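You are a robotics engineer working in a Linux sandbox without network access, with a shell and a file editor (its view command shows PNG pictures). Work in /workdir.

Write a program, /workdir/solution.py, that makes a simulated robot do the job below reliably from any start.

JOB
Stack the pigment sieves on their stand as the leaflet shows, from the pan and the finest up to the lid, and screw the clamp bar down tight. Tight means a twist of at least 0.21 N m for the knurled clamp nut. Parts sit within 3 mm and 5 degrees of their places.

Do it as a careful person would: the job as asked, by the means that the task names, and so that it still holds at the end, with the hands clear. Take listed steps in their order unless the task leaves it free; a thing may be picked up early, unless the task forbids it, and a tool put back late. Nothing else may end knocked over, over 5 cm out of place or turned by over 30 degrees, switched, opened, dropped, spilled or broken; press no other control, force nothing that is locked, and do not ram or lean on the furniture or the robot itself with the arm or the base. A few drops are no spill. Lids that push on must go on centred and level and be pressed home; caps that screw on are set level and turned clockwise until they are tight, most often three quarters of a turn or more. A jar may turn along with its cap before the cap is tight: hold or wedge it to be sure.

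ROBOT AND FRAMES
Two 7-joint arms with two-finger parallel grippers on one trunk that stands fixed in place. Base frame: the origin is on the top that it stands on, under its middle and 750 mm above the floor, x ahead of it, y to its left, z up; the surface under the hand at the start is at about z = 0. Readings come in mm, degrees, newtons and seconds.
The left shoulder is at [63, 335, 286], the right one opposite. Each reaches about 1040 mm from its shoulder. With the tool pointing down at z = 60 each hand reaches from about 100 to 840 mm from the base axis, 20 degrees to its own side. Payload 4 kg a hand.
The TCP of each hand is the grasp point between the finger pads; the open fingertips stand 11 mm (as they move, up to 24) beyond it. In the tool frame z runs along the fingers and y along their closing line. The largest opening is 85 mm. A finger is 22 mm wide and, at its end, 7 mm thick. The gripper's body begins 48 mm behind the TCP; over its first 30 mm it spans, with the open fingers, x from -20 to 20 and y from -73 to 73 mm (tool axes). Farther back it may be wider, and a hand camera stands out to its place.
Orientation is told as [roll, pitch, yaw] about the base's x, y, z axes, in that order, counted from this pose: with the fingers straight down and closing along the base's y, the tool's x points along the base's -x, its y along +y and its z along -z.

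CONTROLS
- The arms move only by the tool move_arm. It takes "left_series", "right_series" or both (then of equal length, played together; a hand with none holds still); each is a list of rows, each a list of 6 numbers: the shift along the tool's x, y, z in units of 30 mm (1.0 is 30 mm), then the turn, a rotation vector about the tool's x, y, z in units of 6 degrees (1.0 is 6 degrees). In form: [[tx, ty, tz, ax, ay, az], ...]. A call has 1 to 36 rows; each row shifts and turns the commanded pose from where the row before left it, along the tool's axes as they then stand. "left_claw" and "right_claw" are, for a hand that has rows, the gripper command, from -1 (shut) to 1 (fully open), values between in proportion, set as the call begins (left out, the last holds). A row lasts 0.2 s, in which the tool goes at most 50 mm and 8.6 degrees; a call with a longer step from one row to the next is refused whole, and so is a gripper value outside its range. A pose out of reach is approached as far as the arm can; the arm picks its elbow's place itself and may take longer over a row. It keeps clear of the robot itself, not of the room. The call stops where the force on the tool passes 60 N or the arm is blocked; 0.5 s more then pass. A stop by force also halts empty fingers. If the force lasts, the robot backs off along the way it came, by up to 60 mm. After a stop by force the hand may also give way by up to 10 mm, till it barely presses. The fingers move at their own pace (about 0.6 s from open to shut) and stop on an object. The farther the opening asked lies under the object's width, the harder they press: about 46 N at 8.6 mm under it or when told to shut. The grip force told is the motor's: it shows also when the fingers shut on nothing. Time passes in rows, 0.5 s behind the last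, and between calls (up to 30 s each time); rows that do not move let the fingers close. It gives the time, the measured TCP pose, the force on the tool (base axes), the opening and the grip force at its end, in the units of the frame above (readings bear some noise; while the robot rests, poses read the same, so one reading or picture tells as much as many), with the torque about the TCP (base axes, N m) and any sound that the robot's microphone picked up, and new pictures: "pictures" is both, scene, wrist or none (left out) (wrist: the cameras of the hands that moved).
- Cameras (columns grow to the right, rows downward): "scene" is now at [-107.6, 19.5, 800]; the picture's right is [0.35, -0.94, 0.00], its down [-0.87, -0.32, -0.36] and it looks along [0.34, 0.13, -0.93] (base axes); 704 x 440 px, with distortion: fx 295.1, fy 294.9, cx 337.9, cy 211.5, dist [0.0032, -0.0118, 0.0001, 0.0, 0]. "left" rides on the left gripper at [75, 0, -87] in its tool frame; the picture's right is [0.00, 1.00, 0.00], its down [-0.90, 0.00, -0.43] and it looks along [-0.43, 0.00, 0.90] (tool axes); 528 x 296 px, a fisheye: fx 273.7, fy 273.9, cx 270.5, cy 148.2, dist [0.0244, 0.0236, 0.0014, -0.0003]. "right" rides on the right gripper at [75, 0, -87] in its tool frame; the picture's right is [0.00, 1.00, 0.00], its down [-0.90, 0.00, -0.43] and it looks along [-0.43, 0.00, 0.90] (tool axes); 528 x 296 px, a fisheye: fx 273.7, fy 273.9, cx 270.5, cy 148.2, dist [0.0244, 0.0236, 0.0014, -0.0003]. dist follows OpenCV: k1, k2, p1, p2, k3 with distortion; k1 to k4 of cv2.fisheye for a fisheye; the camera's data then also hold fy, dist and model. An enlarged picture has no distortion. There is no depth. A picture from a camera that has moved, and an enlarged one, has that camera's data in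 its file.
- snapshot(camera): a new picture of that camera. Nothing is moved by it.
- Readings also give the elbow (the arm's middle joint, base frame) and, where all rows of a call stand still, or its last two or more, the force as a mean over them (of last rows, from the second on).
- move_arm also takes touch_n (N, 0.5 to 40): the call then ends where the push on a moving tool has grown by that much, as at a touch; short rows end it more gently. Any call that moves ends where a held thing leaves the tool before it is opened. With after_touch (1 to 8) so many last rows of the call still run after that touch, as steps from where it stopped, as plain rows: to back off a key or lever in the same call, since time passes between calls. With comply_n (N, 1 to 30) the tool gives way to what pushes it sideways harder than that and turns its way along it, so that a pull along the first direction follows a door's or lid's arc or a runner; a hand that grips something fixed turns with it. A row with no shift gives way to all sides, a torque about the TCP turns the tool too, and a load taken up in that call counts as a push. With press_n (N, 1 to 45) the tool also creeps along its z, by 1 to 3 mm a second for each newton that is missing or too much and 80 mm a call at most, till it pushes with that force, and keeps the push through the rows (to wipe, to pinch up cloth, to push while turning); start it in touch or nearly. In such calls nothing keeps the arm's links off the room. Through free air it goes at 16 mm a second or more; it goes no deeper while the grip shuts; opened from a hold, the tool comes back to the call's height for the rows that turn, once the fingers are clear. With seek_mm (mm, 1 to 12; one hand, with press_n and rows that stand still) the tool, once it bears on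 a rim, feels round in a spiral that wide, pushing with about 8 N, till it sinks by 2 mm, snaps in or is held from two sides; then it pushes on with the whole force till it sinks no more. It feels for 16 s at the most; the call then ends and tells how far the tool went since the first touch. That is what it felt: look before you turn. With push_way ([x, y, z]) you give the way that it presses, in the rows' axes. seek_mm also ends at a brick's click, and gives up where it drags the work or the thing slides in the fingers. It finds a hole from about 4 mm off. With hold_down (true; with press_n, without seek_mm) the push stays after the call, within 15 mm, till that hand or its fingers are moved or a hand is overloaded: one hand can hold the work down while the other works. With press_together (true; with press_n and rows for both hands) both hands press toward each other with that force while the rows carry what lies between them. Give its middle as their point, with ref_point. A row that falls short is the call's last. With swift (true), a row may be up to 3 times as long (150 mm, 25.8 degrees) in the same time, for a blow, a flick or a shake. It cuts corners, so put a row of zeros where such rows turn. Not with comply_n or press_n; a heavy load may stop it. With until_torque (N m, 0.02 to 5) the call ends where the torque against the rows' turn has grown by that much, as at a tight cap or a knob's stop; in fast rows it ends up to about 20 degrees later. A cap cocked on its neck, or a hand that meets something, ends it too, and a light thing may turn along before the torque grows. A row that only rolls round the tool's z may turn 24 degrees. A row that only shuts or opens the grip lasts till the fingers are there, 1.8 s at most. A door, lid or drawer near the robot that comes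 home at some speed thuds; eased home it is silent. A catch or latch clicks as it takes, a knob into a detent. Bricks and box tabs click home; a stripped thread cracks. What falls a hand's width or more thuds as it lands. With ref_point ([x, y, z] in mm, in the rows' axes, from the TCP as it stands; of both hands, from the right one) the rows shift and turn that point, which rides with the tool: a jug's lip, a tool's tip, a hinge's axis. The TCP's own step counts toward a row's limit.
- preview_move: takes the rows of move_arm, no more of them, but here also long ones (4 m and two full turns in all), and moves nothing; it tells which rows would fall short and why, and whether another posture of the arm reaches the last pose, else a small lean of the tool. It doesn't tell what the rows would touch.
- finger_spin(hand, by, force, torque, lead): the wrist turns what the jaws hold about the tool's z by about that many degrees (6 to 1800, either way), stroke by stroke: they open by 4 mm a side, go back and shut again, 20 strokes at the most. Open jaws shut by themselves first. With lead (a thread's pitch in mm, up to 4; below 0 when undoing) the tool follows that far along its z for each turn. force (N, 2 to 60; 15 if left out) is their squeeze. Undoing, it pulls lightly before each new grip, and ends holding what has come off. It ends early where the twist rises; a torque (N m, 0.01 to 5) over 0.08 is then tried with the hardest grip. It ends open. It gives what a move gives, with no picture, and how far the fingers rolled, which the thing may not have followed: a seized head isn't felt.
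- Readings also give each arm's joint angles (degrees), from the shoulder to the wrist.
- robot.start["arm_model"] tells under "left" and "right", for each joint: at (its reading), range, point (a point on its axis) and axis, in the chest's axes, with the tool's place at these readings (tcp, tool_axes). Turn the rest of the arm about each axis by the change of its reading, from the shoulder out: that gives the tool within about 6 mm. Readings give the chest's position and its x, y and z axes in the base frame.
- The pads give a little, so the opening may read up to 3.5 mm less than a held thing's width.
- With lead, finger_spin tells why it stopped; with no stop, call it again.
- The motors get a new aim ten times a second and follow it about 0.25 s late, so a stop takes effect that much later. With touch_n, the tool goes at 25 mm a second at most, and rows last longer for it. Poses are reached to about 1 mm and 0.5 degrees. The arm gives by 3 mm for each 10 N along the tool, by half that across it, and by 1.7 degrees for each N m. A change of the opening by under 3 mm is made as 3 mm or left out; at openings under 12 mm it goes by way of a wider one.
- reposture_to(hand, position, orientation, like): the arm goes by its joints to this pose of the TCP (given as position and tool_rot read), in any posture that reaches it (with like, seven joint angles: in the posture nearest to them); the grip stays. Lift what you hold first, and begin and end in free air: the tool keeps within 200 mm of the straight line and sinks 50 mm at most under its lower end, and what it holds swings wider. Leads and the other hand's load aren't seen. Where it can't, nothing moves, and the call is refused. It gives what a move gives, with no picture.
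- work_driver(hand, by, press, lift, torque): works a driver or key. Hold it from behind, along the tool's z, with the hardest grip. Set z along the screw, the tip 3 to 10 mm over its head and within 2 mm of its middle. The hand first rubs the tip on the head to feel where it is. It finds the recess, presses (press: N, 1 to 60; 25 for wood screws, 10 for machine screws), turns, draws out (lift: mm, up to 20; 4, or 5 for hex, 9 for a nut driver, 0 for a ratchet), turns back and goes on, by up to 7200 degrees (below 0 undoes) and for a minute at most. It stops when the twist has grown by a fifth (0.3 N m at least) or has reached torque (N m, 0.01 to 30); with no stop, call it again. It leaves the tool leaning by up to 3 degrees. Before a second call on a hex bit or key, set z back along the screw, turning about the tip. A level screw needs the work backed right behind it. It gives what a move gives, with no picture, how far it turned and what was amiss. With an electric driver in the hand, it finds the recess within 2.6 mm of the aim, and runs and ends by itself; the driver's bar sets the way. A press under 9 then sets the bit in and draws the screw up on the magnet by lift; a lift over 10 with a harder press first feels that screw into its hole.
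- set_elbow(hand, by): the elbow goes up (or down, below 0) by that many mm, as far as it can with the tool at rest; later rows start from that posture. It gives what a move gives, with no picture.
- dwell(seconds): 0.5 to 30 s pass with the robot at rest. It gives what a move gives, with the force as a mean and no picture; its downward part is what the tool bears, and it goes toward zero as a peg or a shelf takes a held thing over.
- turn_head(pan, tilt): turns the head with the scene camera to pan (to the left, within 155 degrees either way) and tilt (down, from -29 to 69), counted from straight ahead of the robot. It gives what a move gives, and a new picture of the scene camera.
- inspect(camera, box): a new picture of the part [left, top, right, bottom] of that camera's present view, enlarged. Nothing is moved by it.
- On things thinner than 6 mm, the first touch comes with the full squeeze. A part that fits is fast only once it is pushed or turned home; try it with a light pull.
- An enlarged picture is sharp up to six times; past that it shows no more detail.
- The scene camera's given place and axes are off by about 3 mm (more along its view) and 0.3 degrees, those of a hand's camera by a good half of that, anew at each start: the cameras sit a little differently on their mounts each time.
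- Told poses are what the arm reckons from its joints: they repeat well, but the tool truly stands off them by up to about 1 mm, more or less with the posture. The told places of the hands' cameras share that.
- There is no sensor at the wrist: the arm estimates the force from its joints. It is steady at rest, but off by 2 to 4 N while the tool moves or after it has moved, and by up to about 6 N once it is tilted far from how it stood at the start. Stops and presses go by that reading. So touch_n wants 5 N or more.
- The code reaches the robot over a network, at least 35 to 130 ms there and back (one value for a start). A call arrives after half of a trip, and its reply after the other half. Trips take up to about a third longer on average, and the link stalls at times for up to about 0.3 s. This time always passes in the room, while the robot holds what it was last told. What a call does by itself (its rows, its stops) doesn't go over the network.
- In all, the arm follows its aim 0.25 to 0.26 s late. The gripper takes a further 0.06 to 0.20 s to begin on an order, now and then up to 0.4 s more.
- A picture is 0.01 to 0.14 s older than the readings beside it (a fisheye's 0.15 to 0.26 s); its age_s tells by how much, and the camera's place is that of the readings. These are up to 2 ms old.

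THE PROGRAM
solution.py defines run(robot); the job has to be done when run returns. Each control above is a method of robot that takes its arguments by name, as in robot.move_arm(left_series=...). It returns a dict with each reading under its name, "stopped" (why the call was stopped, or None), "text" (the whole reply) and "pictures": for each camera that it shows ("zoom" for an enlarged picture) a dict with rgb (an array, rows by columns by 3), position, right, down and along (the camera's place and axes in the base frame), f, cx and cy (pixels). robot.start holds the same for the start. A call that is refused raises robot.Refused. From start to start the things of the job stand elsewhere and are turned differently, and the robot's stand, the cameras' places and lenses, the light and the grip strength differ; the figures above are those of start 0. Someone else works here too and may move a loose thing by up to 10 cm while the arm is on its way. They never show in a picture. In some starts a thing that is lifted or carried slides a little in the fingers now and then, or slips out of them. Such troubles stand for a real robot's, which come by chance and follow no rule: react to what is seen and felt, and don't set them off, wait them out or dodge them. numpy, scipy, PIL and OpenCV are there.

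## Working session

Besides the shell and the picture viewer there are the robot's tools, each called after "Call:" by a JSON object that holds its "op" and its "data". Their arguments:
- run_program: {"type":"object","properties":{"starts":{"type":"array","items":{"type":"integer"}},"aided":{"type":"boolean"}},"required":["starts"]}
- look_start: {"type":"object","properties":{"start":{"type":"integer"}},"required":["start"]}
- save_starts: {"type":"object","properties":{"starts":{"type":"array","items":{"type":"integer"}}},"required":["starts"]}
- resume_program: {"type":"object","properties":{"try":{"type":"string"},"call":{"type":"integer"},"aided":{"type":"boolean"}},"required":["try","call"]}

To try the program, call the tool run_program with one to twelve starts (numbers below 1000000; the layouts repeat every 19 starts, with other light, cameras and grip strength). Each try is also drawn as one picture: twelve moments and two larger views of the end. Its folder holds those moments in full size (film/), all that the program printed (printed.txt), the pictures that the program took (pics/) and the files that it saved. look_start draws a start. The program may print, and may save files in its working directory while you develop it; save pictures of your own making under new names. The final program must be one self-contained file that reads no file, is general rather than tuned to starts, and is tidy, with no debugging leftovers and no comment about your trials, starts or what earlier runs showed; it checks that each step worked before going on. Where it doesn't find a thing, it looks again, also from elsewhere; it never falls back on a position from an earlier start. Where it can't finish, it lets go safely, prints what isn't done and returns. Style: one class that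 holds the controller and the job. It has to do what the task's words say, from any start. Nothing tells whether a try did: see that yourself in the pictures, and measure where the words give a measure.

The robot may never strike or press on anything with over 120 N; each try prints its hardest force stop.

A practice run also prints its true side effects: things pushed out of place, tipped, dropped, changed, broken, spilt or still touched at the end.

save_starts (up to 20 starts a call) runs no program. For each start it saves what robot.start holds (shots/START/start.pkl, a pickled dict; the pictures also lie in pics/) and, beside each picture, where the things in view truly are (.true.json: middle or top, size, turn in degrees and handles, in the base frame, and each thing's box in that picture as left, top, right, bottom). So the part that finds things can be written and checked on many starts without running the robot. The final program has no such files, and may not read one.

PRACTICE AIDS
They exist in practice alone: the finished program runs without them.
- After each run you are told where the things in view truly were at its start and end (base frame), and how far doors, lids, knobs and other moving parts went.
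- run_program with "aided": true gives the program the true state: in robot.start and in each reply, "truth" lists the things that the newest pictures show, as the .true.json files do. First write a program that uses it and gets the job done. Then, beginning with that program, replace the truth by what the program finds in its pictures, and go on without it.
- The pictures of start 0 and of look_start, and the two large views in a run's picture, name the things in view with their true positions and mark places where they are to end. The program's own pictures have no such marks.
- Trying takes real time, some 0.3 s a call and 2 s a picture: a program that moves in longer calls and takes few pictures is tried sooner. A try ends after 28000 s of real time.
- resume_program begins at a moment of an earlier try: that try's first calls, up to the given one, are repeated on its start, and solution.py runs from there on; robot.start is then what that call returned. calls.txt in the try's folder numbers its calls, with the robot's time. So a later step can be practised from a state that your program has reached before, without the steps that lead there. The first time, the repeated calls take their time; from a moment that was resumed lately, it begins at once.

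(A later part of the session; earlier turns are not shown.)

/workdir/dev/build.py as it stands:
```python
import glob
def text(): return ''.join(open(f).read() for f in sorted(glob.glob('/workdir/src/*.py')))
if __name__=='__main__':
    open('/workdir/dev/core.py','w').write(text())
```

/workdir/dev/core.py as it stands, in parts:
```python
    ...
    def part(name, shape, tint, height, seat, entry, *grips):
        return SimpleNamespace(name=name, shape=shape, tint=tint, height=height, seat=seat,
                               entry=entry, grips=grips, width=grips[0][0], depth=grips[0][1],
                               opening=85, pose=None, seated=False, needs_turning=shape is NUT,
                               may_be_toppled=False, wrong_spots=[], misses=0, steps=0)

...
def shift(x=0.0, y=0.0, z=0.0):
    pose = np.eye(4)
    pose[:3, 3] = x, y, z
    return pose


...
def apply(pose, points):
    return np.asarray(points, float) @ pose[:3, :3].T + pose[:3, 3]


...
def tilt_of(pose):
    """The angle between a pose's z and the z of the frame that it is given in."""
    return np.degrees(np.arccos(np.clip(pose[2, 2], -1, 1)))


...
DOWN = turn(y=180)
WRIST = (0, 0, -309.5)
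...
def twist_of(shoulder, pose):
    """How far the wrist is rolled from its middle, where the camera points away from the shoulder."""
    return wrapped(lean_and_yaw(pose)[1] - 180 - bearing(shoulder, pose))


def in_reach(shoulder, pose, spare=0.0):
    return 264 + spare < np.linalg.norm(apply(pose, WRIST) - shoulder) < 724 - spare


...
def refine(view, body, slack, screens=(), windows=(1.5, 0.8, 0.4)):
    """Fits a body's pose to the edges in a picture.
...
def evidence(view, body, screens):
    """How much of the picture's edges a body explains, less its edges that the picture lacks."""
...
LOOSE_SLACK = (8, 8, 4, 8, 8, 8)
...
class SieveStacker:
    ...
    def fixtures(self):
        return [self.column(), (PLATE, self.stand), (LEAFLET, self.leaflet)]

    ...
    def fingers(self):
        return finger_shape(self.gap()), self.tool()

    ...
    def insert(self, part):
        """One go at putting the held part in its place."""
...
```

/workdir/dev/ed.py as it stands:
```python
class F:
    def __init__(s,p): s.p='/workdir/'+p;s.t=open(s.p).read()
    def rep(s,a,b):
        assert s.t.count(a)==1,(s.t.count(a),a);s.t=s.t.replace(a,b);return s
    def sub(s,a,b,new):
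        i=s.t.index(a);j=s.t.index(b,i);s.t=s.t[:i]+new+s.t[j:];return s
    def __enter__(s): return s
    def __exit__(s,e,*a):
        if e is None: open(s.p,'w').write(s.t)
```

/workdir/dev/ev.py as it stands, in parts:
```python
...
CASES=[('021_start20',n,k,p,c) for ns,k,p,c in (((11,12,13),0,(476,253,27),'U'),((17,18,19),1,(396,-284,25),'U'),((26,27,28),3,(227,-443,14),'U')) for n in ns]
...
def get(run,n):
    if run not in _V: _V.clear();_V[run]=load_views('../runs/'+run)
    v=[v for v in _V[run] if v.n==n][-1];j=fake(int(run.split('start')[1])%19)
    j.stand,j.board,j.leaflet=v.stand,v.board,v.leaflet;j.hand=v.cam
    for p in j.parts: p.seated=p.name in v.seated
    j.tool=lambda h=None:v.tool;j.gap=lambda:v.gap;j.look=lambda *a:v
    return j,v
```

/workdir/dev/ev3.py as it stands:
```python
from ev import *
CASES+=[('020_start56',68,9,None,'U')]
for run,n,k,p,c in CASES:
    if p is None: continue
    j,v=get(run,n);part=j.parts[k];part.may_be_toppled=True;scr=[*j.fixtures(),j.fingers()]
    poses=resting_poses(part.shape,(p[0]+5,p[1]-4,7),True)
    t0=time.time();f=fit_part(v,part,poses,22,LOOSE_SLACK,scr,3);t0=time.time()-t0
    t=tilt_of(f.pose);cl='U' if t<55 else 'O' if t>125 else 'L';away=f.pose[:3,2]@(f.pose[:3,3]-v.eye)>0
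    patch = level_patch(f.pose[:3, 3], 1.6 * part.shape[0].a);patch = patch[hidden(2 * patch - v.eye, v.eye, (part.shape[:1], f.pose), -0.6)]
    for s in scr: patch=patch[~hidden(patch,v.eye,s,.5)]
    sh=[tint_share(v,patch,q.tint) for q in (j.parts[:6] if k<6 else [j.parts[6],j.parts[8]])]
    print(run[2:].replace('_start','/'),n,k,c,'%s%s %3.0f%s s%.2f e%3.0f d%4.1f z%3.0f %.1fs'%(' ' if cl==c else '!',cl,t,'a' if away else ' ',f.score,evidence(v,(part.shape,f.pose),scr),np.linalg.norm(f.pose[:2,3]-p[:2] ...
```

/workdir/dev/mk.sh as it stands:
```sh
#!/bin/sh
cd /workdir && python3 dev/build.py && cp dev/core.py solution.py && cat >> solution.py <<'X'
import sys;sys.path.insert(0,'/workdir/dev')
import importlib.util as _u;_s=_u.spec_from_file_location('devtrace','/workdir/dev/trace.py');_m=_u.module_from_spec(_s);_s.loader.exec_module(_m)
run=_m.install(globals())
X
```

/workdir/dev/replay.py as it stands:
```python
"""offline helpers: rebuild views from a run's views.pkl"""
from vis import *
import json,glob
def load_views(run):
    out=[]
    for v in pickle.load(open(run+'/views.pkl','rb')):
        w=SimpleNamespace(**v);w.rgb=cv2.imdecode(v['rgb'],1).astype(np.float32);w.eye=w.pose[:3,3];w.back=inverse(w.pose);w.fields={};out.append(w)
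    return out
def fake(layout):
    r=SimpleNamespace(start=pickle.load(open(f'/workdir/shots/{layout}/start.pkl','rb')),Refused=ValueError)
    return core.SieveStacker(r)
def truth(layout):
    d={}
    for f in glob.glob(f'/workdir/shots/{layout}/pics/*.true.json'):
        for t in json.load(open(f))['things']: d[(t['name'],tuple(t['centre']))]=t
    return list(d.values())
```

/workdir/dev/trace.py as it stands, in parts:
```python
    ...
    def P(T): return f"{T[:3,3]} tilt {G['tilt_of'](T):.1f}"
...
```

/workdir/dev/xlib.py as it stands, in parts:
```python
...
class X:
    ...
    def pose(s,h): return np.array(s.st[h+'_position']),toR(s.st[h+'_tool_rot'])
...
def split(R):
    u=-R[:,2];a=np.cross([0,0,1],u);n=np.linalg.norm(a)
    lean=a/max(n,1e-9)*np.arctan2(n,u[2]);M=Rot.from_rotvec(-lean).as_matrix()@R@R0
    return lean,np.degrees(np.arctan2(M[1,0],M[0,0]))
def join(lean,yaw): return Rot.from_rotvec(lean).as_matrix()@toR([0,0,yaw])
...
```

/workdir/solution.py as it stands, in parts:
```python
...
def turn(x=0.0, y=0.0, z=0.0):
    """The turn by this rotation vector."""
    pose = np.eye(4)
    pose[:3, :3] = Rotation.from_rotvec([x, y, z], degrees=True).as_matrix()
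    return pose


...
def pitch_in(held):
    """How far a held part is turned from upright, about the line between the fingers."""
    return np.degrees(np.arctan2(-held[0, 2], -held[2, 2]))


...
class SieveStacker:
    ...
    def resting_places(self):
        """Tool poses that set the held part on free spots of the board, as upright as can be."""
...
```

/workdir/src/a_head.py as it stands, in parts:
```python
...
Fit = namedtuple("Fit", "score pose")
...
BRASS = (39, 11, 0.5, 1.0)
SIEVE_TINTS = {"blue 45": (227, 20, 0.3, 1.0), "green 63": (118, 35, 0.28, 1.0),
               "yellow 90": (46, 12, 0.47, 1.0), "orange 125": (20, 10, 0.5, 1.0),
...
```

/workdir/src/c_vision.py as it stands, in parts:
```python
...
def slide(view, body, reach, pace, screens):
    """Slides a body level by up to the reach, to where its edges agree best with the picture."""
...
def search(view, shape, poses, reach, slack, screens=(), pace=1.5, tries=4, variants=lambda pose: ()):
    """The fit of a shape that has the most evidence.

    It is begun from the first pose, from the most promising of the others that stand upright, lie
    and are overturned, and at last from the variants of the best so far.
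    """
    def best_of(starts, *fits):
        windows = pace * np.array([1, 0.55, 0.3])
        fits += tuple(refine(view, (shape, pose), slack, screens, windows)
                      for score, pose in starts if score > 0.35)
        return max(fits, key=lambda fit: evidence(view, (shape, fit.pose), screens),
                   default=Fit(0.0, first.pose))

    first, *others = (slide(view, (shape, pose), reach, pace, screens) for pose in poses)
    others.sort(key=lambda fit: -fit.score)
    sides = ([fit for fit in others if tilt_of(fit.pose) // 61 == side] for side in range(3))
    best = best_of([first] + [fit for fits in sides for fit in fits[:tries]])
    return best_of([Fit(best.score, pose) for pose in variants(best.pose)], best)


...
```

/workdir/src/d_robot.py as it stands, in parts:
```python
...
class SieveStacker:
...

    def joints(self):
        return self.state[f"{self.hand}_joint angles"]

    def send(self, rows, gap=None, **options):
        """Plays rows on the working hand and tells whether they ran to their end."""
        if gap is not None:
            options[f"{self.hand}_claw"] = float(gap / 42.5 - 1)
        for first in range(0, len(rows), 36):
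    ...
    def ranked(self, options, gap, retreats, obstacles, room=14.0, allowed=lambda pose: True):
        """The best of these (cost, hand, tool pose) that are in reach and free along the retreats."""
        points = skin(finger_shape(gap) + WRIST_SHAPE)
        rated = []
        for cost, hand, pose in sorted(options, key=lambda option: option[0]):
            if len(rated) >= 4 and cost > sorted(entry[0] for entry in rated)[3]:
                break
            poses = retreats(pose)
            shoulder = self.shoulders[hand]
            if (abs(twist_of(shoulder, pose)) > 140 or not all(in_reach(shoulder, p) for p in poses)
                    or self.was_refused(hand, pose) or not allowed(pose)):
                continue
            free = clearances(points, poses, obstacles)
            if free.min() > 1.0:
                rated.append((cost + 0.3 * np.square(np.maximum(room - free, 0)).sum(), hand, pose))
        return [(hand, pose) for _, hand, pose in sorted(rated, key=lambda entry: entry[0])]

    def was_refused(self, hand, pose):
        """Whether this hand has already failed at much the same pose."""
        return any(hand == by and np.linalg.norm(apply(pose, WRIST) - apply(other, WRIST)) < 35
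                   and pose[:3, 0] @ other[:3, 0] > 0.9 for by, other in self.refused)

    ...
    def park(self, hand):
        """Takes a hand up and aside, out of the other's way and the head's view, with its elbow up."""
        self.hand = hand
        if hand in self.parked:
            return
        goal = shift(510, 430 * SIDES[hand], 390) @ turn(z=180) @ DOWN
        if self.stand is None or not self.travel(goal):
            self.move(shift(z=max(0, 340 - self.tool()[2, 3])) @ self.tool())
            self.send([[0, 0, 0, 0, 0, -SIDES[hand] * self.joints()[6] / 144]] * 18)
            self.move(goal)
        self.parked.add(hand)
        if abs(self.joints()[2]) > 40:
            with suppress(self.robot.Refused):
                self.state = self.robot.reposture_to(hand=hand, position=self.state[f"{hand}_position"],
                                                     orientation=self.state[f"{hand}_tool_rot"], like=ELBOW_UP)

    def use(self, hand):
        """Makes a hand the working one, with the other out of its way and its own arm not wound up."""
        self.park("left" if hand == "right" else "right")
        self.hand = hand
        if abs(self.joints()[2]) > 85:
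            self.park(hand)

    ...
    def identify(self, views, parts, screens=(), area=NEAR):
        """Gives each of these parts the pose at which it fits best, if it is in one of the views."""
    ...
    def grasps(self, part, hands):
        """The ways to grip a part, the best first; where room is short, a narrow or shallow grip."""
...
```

View /workdir/v/a.png

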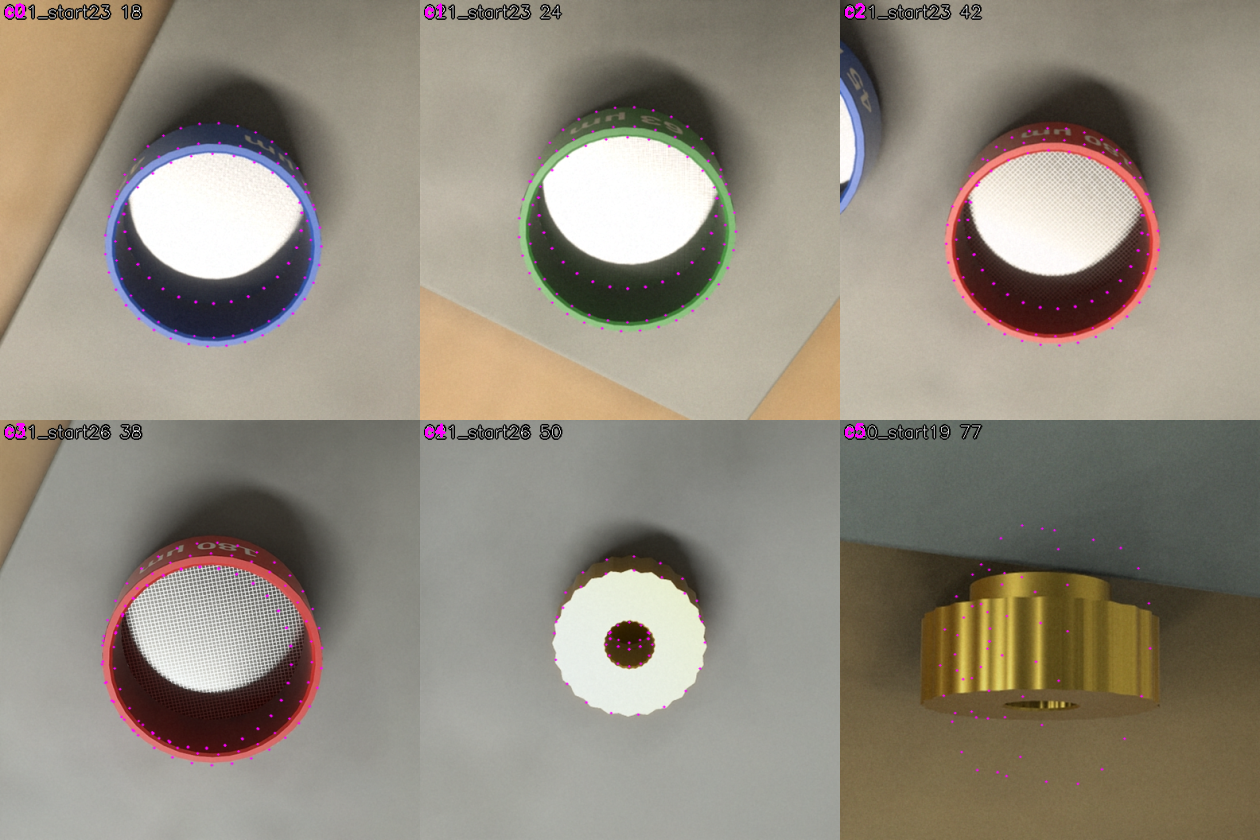

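```bash
cd /workdir/dev && export OMP_NUM_THREADS=1 OPENBLAS_NUM_THREADS=1 && python3 - <<'E'
from ed import F
with F('src/c_vision.py') as f:
    f.rep('''    return best_of([Fit(best.score, pose) for pose in variants(best.pose)], best)
''','''    return best_of([slide(view, (shape, pose), 4 * pace, pace / 2, screens) for pose in variants(best.pose)], best)
''')
with F('src/a_head.py') as f:
    f.rep('(118, 35, 0.28, 1.0)','(118, 35, 0.22, 1.0)')
E
python3 ev3.py | cut -c1-62 | awk '{printf "%s%s",$0,(NR%2?" | ":"\n")}' | sed 's/\[[^|]*//g'; cat fk.py
```

```text
1/20 11 0 U  U   0  s0.81 e188 d 0.9 z  1 0.7s | 1/20 12 0 U  U   0  s0.80 e186 d 1.3 z  0 0.7s 
1/20 13 0 U  U   0  s0.68 e131 d 1.2 z  0 0.6s | 1/20 17 1 U  U   1  s0.78 e188 d 1.0 z  1 0.7s 
1/20 18 1 U  U   1  s0.83 e195 d 1.2 z  1 0.8s | 1/20 19 1 U  U   1  s0.86 e202 d 1.6 z  0 0.7s 
1/20 26 3 U  U   0  s0.80 e191 d 1.2 z  2 0.7s | 1/20 27 3 U  U   0  s0.79 e188 d 1.0 z  2 0.7s 
1/20 28 3 U  U   0  s0.84 e199 d 1.2 z  2 0.7s | 1/23 18 1 U  U   1  s0.72 e167 d 1.3 z  0 0.7s 
1/23 19 1 U  U   1  s0.85 e196 d 1.3 z  0 0.7s | 1/23 20 1 U  U   1  s0.86 e191 d 1.0 z  0 0.7s 
1/23 24 2 U  U   0  s0.68 e154 d 0.5 z -0 0.7s | 1/23 25 2 U  U   1  s0.80 e178 d 0.4 z -0 0.8s 
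1/23 26 2 U  U   1  s0.82 e181 d 0.4 z  0 0.8s | 1/23 36 4 U  U   0  s0.76 e189 d 0.9 z  0 0.8s 
1/23 37 4 U  U   0  s0.80 e188 d 0.5 z  0 0.7s | 1/23 38 4 U  U   1  s0.79 e195 d 0.1 z  0 0.8s 
1/23 42 5 U  U   6  s0.55 e105 d 2.1 z -2 0.8s | 1/23 43 5 U  U   1  s0.77 e187 d 0.6 z -0 0.8s 
1/23 44 5 U  U   1  s0.78 e200 d 0.7 z  0 0.8s | 1/23 49 6 U  U   0  s0.76 e 97 d 1.0 z -2 0.6s 
1/23 50 6 U  U   0  s0.84 e119 d 0.7 z -1 0.7s | 1/23 51 6 U  U   1  s0.85 e115 d 1.0 z -1 0.6s 
1/26 16 1 U  U   1  s0.84 e197 d 0.9 z  1 0.7s | 1/26 17 1 U  U   1  s0.84 e203 d 0.9 z  1 0.7s 
1/26 22 2 U  U   1  s0.81 e184 d 1.5 z  1 0.7s | 1/26 23 2 U  U   1  s0.82 e185 d 1.5 z  1 0.7s 
1/26 28 3 O  O 177a s0.65 e129 d 0.3 z -1 0.7s | 1/26 29 3 O  O 180a s0.79 e156 d 0.7 z -0 0.7s 
1/26 30 3 O  O 179a s0.83 e162 d 0.5 z  0 0.7s | 1/26 38 5 U  U  24  s0.57 e 99 d 2.7 z  2 0.7s 
1/26 39 5 U  U   1  s0.76 e186 d 0.5 z  0 0.7s | 1/26 40 5 U  U   1  s0.74 e184 d 0.4 z  0 0.7s 
1/26 44 6 O  O 175a s0.80 e135 d 0.8 z  1 0.6s | 1/26 45 6 O  O 178a s0.76 e117 d 1.1 z -2 0.6s 
1/26 46 6 O  O 179a s0.72 e105 d 0.8 z -1 0.6s | 1/26 50 8 U  U   1  s0.63 e 42 d 0.2 z -1 0.4s 
1/26 51 8 U  U   1  s0.63 e 43 d 0.9 z -1 0.4s | 1/26 52 8 U  U   1  s0.66 e 45 d 0.8 z -0 0.4s 
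1/26 56 8 L  L  90a s0.70 e 57 d 0.4 z  0 0.4s | 1/26 57 8 L  L  89a s0.81 e 42 d 0.4 z -0 0.4s 
1/26 58 8 L  L  90  s0.75 e 53 d 0.4 z  0 0.4s | 8/40 39 4 U  U  16  s0.80 e187 d 1.1 z -0 0.8s 
8/40 40 4 U  U  15  s0.79 e193 d 0.5 z -0 0.8s | 8/40 41 4 U  U  16  s0.81 e183 d 0.5 z -0 0.8s 
8/40 42 4 U  U  17  s0.80 e183 d 1.0 z -0 0.8s | 8/40 43 4 U  U  16  s0.81 e183 d 0.6 z -1 0.9s 
8/40 44 4 U  U  15  s0.74 e175 d 1.0 z -1 0.9s | 0/47 65 9 L  L  90a s0.67 e 53 d 2.0 z  0 0.6s 
0/47 66 9 L  L  91a s0.63 e 55 d 1.1 z -1 0.7s | 0/19 78 9 L  L  92a s0.62 e 54 d 3.7 z  1 0.6s 
0/19 79 9 L  L  90  s0.63 e 43 d 0.8 z  1 0.7s | 0/19 75 9 U  U  41  s0.73 e 52 d 1.4 z  1 0.6s 
0/19 76 9 U  U  41  s0.66 e 50 d 0.7 z  2 0.6s | 0/19 77 9 U !L  86a s0.32 e  9 d 6.2 z  7 0.6s 
0/40 76 9 U  U   1  s0.65 e 48 d 0.8 z -2 0.6s | 0/40 77 9 U  U   0  s0.70 e 48 d 1.4 z -2 0.6s 
0/40 78 9 U  U   1  s0.65 e 48 d 1.4 z -2 0.6s | 0/40 79 9 U  U   1  s0.67 e 47 d 0.7 z -1 0.7s 
1/23 11 0 - !U  15  s0.22 e 21 d31.9 z -1 0.5s | 1/23 12 0 - !L 119a s0.19 e  9 d19.3 z 15 0.4s 
1/23 13 0 - !L 111a s0.36 e 17 d22.7 z 11 0.6s | import pickle,re,sys,numpy as np
from scipy.spatial.transform import Rotation as R
S=pickle.load(open('/workdir/shots/18/start.pkl','rb'))
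def fk(h,q):
    m=S['arm_model'][h];T=np.eye(4);pts=[]
    for p,a,q0,qq in zip(m['point'],m['axis'],m['at'],q):
        pts.append(T[:3,:3]@p+T[:3,3]+(0,0,286))
        r=R.from_rotvec(np.radians(qq-q0)*np.array(a)).as_matrix();M=np.eye(4);M[:3,:3]=r;M[:3,3]=p-r@p;T=T@M
    return np.array(pts)
if __name__=='__main__':
  for f in sys.argv[2:]:
    for l in open(f+'/trace.txt'):
        m=re.search(r' ([lr]) \[[^\]]*\] lean.*J \[([^\]]*)\]',l)
        if m:
            P=fk({'l':'left','r':'right'}[m.group(1)],eval(m.group(2)))
            if abs(P[:,1]).max()>float(sys.argv[1]): print(f[-12:],l[:100].strip(),'elbow',P[3].round(),'wrist',P[5].round())
```

```bash
cd /workdir/dev && export OMP_NUM_THREADS=1 OPENBLAS_NUM_THREADS=1 && cat > /tmp/t.py <<'E'
import sys;sys.path.insert(0,'/workdir/dev')
from ev import *
for run,n,k,p,c in CASES:
    if (run[-2:],n) not in (('23',42),('26',38)): continue
    j,v=get(run,n);part=j.parts[k];scr=[*j.fixtures(),j.fingers()]
    for dz in (-4,-2,0,2,4):
      for pace in (1.5,.75):
        s=slide(v,(part.shape,shift(p[0]+2,p[1]-1,p[2]+dz)),6,pace,scr)
        f=refine(v,(part.shape,s.pose),LOOSE_SLACK,scr,1.5*np.array([1,.55,.3]))
        print(run,n,dz,pace,'%.2f'%s.score,s.pose[:3,3]-p,'%.2f'%f.score,f.pose[:3,3]-p,round(tilt_of(f.pose)),round(evidence(v,(part.shape,f.pose),scr)))
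E
python3 /tmp/t.py
```

```text
021_start23 42 -4 1.5 0.85 [ 0.5 -2.5 -4. ] 0.39 [-0.3  -1.75 -4.9 ] 2 40
021_start23 42 -4 0.75 0.85 [-1.   0.5 -4. ] 0.65 [-0.05  0.06  0.12] 1 160
021_start23 42 -2 1.5 0.86 [ 0.5  0.5 -2. ] 0.66 [0.   0.05 0.35] 1 156
021_start23 42 -2 0.75 0.85 [ 0.5  0.5 -2. ] 0.66 [0.   0.05 0.35] 1 156
021_start23 42 0 1.5 0.85 [0.5 0.5 0. ] 0.68 [-0.07  0.05  0.42] 1 162
021_start23 42 0 0.75 0.83 [ 0.5  -0.25  0.  ] 0.67 [-0.01  0.03  0.45] 1 155
021_start23 42 2 1.5 0.83 [ 2. -1.  2.] 0.67 [ 0.1  -0.03  0.54] 1 156
021_start23 42 2 0.75 0.79 [-0.25 -0.25  2.  ] 0.70 [-0.16  0.09  0.37] 0 163
021_start23 42 4 1.5 0.82 [ 0.5 -4.   4. ] 0.43 [-0.22 -1.5  -0.57] 2 56
021_start23 42 4 0.75 0.79 [ 0.5 -1.   4. ] 0.69 [-0.13  0.06  0.44] 1 163
021_start26 38 -4 1.5 0.85 [ 2.   0.5 -4. ] 0.72 [ 0.58 -0.15  0.21] 0 175
021_start26 38 -4 0.75 0.83 [-1.   0.5 -4. ] 0.76 [ 0.44 -0.19  0.35] 0 176
021_start26 38 -2 1.5 0.85 [ 2. -1. -2.] 0.74 [ 0.51 -0.17  0.37] 0 180
021_start26 38 -2 0.75 0.83 [-0.25  1.25 -2.  ] 0.77 [ 0.47 -0.2   0.41] 0 175
021_start26 38 0 1.5 0.86 [-1.   0.5  0. ] 0.77 [ 0.46 -0.21  0.43] 0 175
021_start26 38 0 0.75 0.88 [0.5 0.5 0. ] 0.77 [ 0.47 -0.21  0.45] 0 176
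021_start26 38 2 1.5 0.86 [0.5 0.5 2. ] 0.77 [ 0.48 -0.22  0.48] 0 176
021_start26 38 2 0.75 0.92 [ 0.5  -0.25  2.  ] 0.77 [ 0.47 -0.22  0.47] 0 176
021_start26 38 4 1.5 0.88 [ 0.5 -1.   4. ] 0.77 [ 0.47 -0.23  0.5 ] 0 176
021_start26 38 4 0.75 0.89 [ 1.25 -1.    4.  ] 0.77 [ 0.48 -0.23  0.51] 0 177
```

```bash
cd /workdir && grep -h "send stopped" runs/*/trace.txt | cut -c8- | sed 's/^ *//; s/ F \[.*//; s/[0-9.]\+/N/g' | sort | uniq -c | sort -rn | head; grep -n -B6 -A6 "blocked" runs/021_start23/trace.txt | cut -c1-190 | head -60
```

```text
    137 send stopped: stopped in row N (right hand): the force on the tool changed by as much as was asked; the commanded pose now lies on the row's line, as far along as the tool got
    136 send stopped: stopped in row N (left hand): the force on the tool changed by as much as was asked; the commanded pose now lies on the row's line, as far along as the tool got
     81 send stopped: stopped in row N (left hand): the torque grew by the amount asked; the commanded pose is now the measured one
      8 send stopped: stopped in row N (right hand): the arm was blocked (upper arm on something outside); the commanded pose is now the measured one
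      6 send stopped: stopped in row N (right hand): the held thing left the tool; the commanded pose is now the measured one
      5 send stopped: stopped in row N (right hand): the arm was blocked; the commanded pose is now the measured one
      4 send stopped: stopped in row N (left hand): the held thing left the tool; the commanded pose is now the measured one
      2 send stopped: stopped in row N (left hand): it sank and bears again, or is held from two sides; the commanded pose is now the measured one
      1 send stopped: stopped in row N (left hand): the arm was blocked; the commanded pose is now the measured one
94- 221.3   travel r [502.3 -35.  104. ] lean 55 tw -68 gap 70.7 J [13, 58, 10, 79, -57, 83, -37] (0.0s)
95- 221.3   fit#27 sight 0.83 [453.7  46.6  25.6] tilt 0.5
96- 223.2   fit#28 sight 0.79 [453.9  46.2  25.1] tilt 0.5
97- 227.6   feel left [-0.   0.2  0.2] r [460.5  36.5  46.9] lean 55 tw -73 gap 70.7 J [20, 63, 7, 81, -60, 75, -34] (0.0s)
98- 230.8    fit#29 check_hold 0.75 [453.9  45.6  85.4] tilt 0.4
99- 230.8   check_hold held [11.3  0.3 22.1] pitch 55.3 meas True (0.1s)
100: 238.7    send stopped: stopped in row 23 (right hand): the arm was blocked (upper arm on something outside); the commanded pose is now the measured one F [-0.4, 0.9, -0.5] (0.0s)
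101- 238.7   move short of [ 412.7 -270.4  130. ] r [ 412.3 -255.7  130.5] lean 74 tw 97 gap 53.2 J [-70, 65, -38, 135, -71, 37, 174] (0.0s)
102- 238.7  travel FAILED to [ 412.7 -270.4  106.9] r [ 412.3 -255.7  130.5] lean 74 tw 97 gap 53.2 J [-70, 65, -38, 135, -71, 37, 174] (0.1s)
103- 238.7     move_arm None ['the right upper arm leant on something, up to 635 N', 'hardest press of base, trunk or arm so far: 634 N', 'stops so far: 1']
104- 240.2  travel r [ 421. -274.   96.] lean 76 tw 117 gap 53.2 J [-59, 68, -29, 114, -45, 56, 160] (0.0s)
105: 242.4   send stopped: stopped in row 4 (right hand): the arm was blocked (upper arm on something outside); the commanded pose is now the measured one F [-0.1, 2.3, -0.8] (0.0s)
106- 242.4  move short of [ 420.6 -273.4   36.9] r [ 422.3 -273.4   44.8] lean 75 tw 118 gap 53.2 J [-59, 75, -29, 110, -41, 53, 162] (0.0s)
107- 242.4   move_arm None ['hardest press of base, trunk or arm so far: 634 N', 'stops so far: 2']
108: 244.5   send stopped: stopped in row 2 (right hand): the arm was blocked (upper arm on something outside); the commanded pose is now the measured one F [0.2, 2.5, -0.4] (0.0s)
109- 244.5  move short of [ 412.8 -321.7   56.4] r [ 420.9 -279.8   45. ] lean 75 tw 119 gap 70.0 J [-61, 76, -30, 110, -40, 52, 160] (0.0s)
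110- 244.5    move_arm None ['the right upper arm leant on something, up to 19 N', 'hardest press of base, trunk or arm so far: 634 N', 'stops so far: 3']
111- 245.7  DEV flipped yello 131
112- 245.7  at [ 426.5 -249.6   50.1]
113- 245.7     move_arm None ['hardest press of base, trunk or arm so far: 634 N', 'stops so far: 3']
114- 249.8  travel r [ 426.5 -249.8  280.3] lean 0 tw -13 gap 85.0 J [27, 11, 19, 100, -4, 70, -8] (0.0s)
--
133- 271.3   feel left [ 0.9 -0.   0. ] r [ 302.  -311.2   47.8] lean 55 tw -15 gap 70.0 J [-3, 58, 12, 100, -19, 80, 3] (0.0s)
134- 271.3    move_arm None ['hardest press of base, trunk or arm so far: 634 N', 'stops so far: 3']
135- 273.0     move_arm None ['hardest press of base, trunk or arm so far: 634 N', 'stops so far: 3']
136- 274.6    fit#35 check_hold 0.75 [ 291.9 -307.2   85.5] tilt 1.3
137- 274.6   check_hold held [11.7  0.7 21.4] pitch 53.6 meas True (0.2s)
138- 274.6     move_arm None ['hardest press of base, trunk or arm so far: 634 N', 'stops so far: 3']
139: 282.4    send stopped: stopped in row 22 (right hand): the arm was blocked (upper arm on something outside); the commanded pose is now the measured one F [0.8, 3.9, 0.5] (0.0s)
140- 282.4   move short of [ 300.2 -272.6  130. ] r [ 300.4 -273.3  128.7] lean 74 tw 129 gap 53.5 J [-73, 61, -29, 131, -36, 51, 162] (0.0s)
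141- 282.4  travel FAILED to [ 300.2 -272.6  106.5] r [ 300.4 -273.3  128.7] lean 74 tw 129 gap 53.5 J [-73, 61, -29, 131, -36, 51, 162] (0.1s)
142- 282.4     move_arm None ['hardest press of base, trunk or arm so far: 634 N', 'stops so far: 4']
143- 283.9  travel r [ 308.2 -272.9   95.2] lean 76 tw 138 gap 53.5 J [-61, 68, -31, 115, -22, 62, 153] (0.0s)
144- 283.9    move_arm None ['hardest press of base, trunk or arm so far: 634 N', 'stops so far: 4']
145- 285.3   move_arm None ['hardest press of base, trunk or arm so far: 634 N', 'stops so far: 4']
146- 286.2    move_arm None ['the right upper arm leant on something, up to 37 N', 'hardest press of base, trunk or arm so far: 634 N', 'stops so far: 4']
147: 289.3   send stopped: stopped in row 2 (right hand): the arm was blocked (upper arm on something outside); the commanded pose is now the measured one F [-0.8, 2.7, 0.2] (0.0s)
148- 289.3  move short of [ 316.7 -319.4  118.6] r [ 316.5 -319.2   52.7] lean 76 tw 142 gap 70.3 J [-60, 73, -24, 105, -20, 70, 156] (0.0s)
149- 289.3  DEV flipped orang 130
150- 289.3  at [ 304.9 -249.7   43.2]
151- 289.3     move_arm None ['hardest press of base, trunk or arm so far: 634 N', 'stops so far: 5']
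152- 290.9     move_arm None ['hardest press of base, trunk or arm so far: 634 N', 'stops so far: 5']
153- 294.7  travel r [ 305.2 -250.1  273.7] lean 0 tw 11 gap 85.0 J [-30, -5, -44, 116, -4, 67, 18] (0.0s)
```

```bash
cd /workdir/dev && export OMP_NUM_THREADS=1 OPENBLAS_NUM_THREADS=1 && python3 - <<'E'
from ed import F
with F('src/c_vision.py') as f:
    f.rep('''    return best_of([slide(view, (shape, pose), 4 * pace, pace / 2, screens) for pose in variants(best.pose)], best)
''','''    return best_of([slide(view, (shape, pose), 6 * pace, pace / 2, screens)
                    for pose in variants(best.pose)], best)
''')
with F('src/d_robot.py') as f:
    f.rep('''            shoulder = self.shoulders[hand]
            if (abs(twist_of(shoulder, pose)) > 140 or not all(in_reach(shoulder, p) for p in poses)
                    or self.was_refused(hand, pose) or not allowed(pose)):
                continue
''','''            if (not all(self.feasible(hand, retreat) for retreat in poses)
                    or self.was_refused(hand, pose) or not allowed(pose)):
                continue
''')
    f.rep('''    def was_refused(''','''    def feasible(self, hand, pose):
        """Whether an arm reaches this pose without swinging out beyond the bench, toward the walls."""
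        shoulder = self.shoulders[hand]
        aside = (apply(pose, WRIST) - self.stand[:3, 3]) @ self.board[:3, 0]
        return (in_reach(shoulder, pose) and abs(aside) < 690
                and abs(twist_of(shoulder, pose)) < min(140, 150 - tilt_of(pose @ DOWN)))

    def was_refused(''')
    f.rep('''    def joints(self):
        return self.state[f"{self.hand}_joint angles"]
''','''    def joints(self):
        return self.state[f"{self.hand}_joint angles"]

    def wound_up(self, most):
        """Whether the working arm's elbow has swung farther than this, or its wrist has flipped."""
        return abs(self.joints()[2]) > most or abs(self.joints()[4]) > 100
''')
    f.rep("if abs(self.joints()[2]) > 40:","if self.wound_up(40):")
    f.rep("if abs(self.joints()[2]) > 85:","if self.wound_up(85):")
E
cat > /tmp/t.py <<'E'
import sys;sys.path.insert(0,'/workdir/dev')
from replay import *
import re
# planning check: grasps for every part from the first survey of traced runs
seen=set()
for d in sorted(glob.glob('/workdir/runs/0[12]*_start*'),reverse=True):
    lay=int(d.split('start')[1])%19
    if lay in seen: continue
    try: V=load_views(d)
    except Exception: continue
    sc=[v for v in V if v.cam=='scene' and v.stand is not None][:2]
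    if len(sc)<2: continue
    seen.add(lay);j=fake(lay);v=sc[0];j.stand,j.board,j.leaflet=v.stand,v.board,v.leaflet;j.hand='left'
    t=time.time();j.identify(sc,j.parts);t=time.time()-t
    out=[]
    for p in j.parts:
        if p.pose is None: out.append(p.name[:3]+' LOST');continue
        c=j.grasps(p,core.SIDES)
        out.append('%s%.0f:%s'%(p.name[:3],tilt_of(p.pose),'%s%.0f/%.0f'%(c[0][0][0],tilt_of(c[0][1]@DOWN),twist_of(j.shoulders[c[0][0]],c[0][1])) if c else 'NONE'))
        p.seated=True
    print(lay,'%.0fs'%t,' '.join(out),flush=True)
E
time python3 /tmp/t.py
```

```text
7 23s pan0:l0/-3 blu0:l12/0 gre28:r18/60 yel0:l0/-2 ora0:r0/3 red0:l0/-3 lid0:l20/3 cla8:r8/-67 fir18:r12/-55 sec0:l0/2
4 20s pan0:r0/5 blu20:l30/-2 gre0:r0/-1 yel0:l0/-1 ora1:r11/0 red0:l0/13 lid22:l25/35 cla15:r15/44 fir0:r0/5 sec3:r23/3
1 16s pan0:r0/-2 blu2:l21/-2 gre1:r27/-4 yel0:l0/5 ora22:r22/-1 red1:l1/-1 lid1:l1/-1 cla1:r1/60 fir5:r5/22 sec0:r0/7
18 19s pan0:l0/-7 blu27:l27/37 gre19:r19/-10 yel0:r0/-12 ora22:r16/-39 red0:l0/3 lid0:l20/2 cla14:l23/-29 fir2:r2/-3 sec0:r0/-1
9 14s pan1:l1/-6 blu0:r0/-3 gre23:l11/4 yel0:r0/-2 ora26:l6/23 red0:r0/-5 lid0:r0/2 cla3:l3/-31 fir0:l0/1 sec91:l19/14
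2 13s pan0:l0/-7 blu0:r0/51 gre1:l1/4 yel0:l0/7 ora25:r5/-21 red0:r0/7 lid26:r26/-71 cla0:r0/65 fir1:l1/-5 sec0:l0/6
0 15s pan0:r0/7 blu0:l12/4 gre2:r2/10 yel0:l0/-3 ora0:l0/-6 red0:l0/6 lid0:l20/-2 cla16:l16/40 fir0:r20/0 sec35:r35/4
17 13s pan1:l1/13 blu1:r1/-5 gre0:l0/-34 yel0:r0/-2 ora1:l1/-4 red26:r26/-60 lid0:r0/4 cla0:r0/58 fir21:l21/70 sec0:l0/-5
16 20s pan1:r1/-0 blu0:l12/5 gre0:r12/2 yel0:r0/-4 ora20:r35/-1 red0:l0/3 lid1:l1/-8 cla0:l0/55 fir0:r0/-7 sec0:l0/-2
15 14s pan1:l1/-8 blu1:r1/-7 gre1:l1/-6 yel0:r0/-41 ora1:l1/0 red22:r22/-60 lid0:r0/4 cla4:l4/-24 fir2:l2/13 sec4:l4/9
14 20s pan0:r0/-2 blu15:l35/-2 gre20:r20/55 yel0:l0/2 ora1:r1/-10 red0:l0/0 lid22:l20/27 cla9:l9/67 fir0:r20/-1 sec2:r2/-5
13 20s pan1:r1/5 blu3:l17/12 gre2:r26/14 yel0:l0/13 ora0:l0/-1 red1:l1/-3 lid0:l28/21 cla17:l17/37 fir0:r0/7 sec0:l0/1
11 18s pan0:l0/-9 blu1:r1/0 gre18:l6/12 yel0:r0/6 ora0:l0/-1 red2:r2/10 lid28:r28/-77 cla5:r5/29 fir0:l0/-0 sec0:l0/3
10 19s pan0:r0/-2 blu1:r1/-3 gre22:l10/10 yel0:r0/15 ora0:l0/7 red0:r0/7 lid22:r22/-58 cla12:l18/-41 fir0:l0/-2 sec19:l19/-8
5 14s pan0:l0/-5 blu0:r0/-5 gre24:l24/65 yel0:r0/-3 ora0:l0/5 red27:r7/-16 lid1:r1/-2 cla2:l2/-53 fir1:l1/-29 sec LOST
8 17s pan2:r2/8 blu LOST gre0:l0/-3 yel0:l0/-3 ora25:r25/-82 red0:l0/-4 lid2:l27/-21 cla11:l11/-36 fir0:r0/-2 sec0:r0/2
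6 17s pan0:l0/-5 blu0:r0/7 gre1:l1/6 yel0:r0/-3 ora1:l1/4 red0:r0/-1 lid1:r1/-1 cla12:l16/-64 fir0:l0/4 sec0:l0/-4
3 23s pan4:l4/-8 blu LOST gre0:r0/5 yel0:l0/-3 ora2:r2/-5 red1:l1/8 lid19:l36/3 cla13:l13/67 fir19:r11/-54 sec5:r5/-22
12 18s pan0:l0/-5 blu0:r0/-3 gre1:l1/-5 yel0:r0/-3 ora0:l0/3 red1:r1/-5 lid0:r0/6 cla0:r0/70 fir3:l3/7 sec21:l21/76
real	6m19.203s
user	6m18.186s
sys	0m0.620s
```

```bash
cd /workdir && for L in 3 5 8; do for d in $(ls -dr runs/0[12]*_start*); do s=${d##*start}; if [ $((s%19)) = $L ] && [ -f $d/views.pkl ]; then echo $d; grep -m1 identify $d/trace.txt | cut -c1-420; break; fi; done; done
```

```text
runs/016_start41
  24.0  identify pan [361, 10, 27, 6]; blue 4 None; green  [323, -118, 24, 1]; yellow [446, 252, 23, 1]; orange [211, -29, 26, 2]; red 18 [364, 505, 24, 1]; lid [181, 311, 18, 19]; clamp  [184, 119, 18, 13]; first  [183, -98, 15, 20]; second [418, -221, 13, 2] (21.1s)
runs/018_start43
  24.7  identify pan [392, 184, 25, 1]; blue 4 [554, -295, 23, 1]; green  [422, 364, 23, 24]; yellow [487, -197, 23, 0]; orange [591, 140, 23, 1]; red 18 [652, -143, 25, 27]; lid [372, -303, 21, 1]; clamp  [636, -10, 18, 2]; first  [635, 237, 18, 1]; second None (19.5s)
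runs/016_start46
  23.6  identify pan [439, -44, 26, 2]; blue 4 None; green  [226, -168, 24, 2]; yellow [436, 258, 23, 0]; orange [462, -216, 25, 25]; red 18 [343, 434, 24, 2]; lid [193, 234, 22, 2]; clamp  [186, 54, 15, 11]; first  [394, -124, 18, 2]; second [335, -190, 18, 2] (17.9s)
```

```bash
cd /workdir/dev && export OMP_NUM_THREADS=1 OPENBLAS_NUM_THREADS=1 && cat > /tmp/t.py <<'E'
import sys;sys.path.insert(0,'/workdir/dev')
from ev import *
for run,n,held,pitch in (('020_start47',67,(0.7,0.3,20.5),-70),('020_start19',80,(5.7,0,19.4),-49),('020_start47',67,(0.7,0.3,20.5),90),('020_start47',67,(0.7,0.3,18),120)):
    j,v=get(run,n);p=j.parts[9];j.load=SimpleNamespace(part=p,held=shift(*held)@turn(y=pitch)@DOWN,trusted=True)
    t=time.time();c=j.resting_places()
    print(run,round(pitch_in(j.load.held)),len(c),'%.1fs'%(time.time()-t),[((P@j.load.held)[:3,3].round().tolist(),round(tilt_of(P@j.load.held)),round(tilt_of(P@DOWN))) for h,P in c[:2]])
E
python3 /tmp/t.py; cd ..; echo '{}' > dev/cfg.json; sh dev/mk.sh; python3 -c "import ast;ast.parse(open('solution.py').read())"
```

```text
020_start47 -70 126 0.8s [([566.0, 218.0, 23.0], 30, 40), ([567.0, 258.0, 23.0], 30, 40)]
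020_start19 -49 37 0.5s [([246.0, 230.0, 29.0], 0, 49), ([446.0, -170.0, 27.0], 9, 40)]
020_start47 90 169 1.4s [([407.0, 258.0, 23.0], 50, 40), ([407.0, 258.0, 23.0], 50, 40)]
020_start47 120 203 1.7s [([407.0, 258.0, 24.0], 80, 40), ([407.0, 258.0, 24.0], 80, 40)]
```

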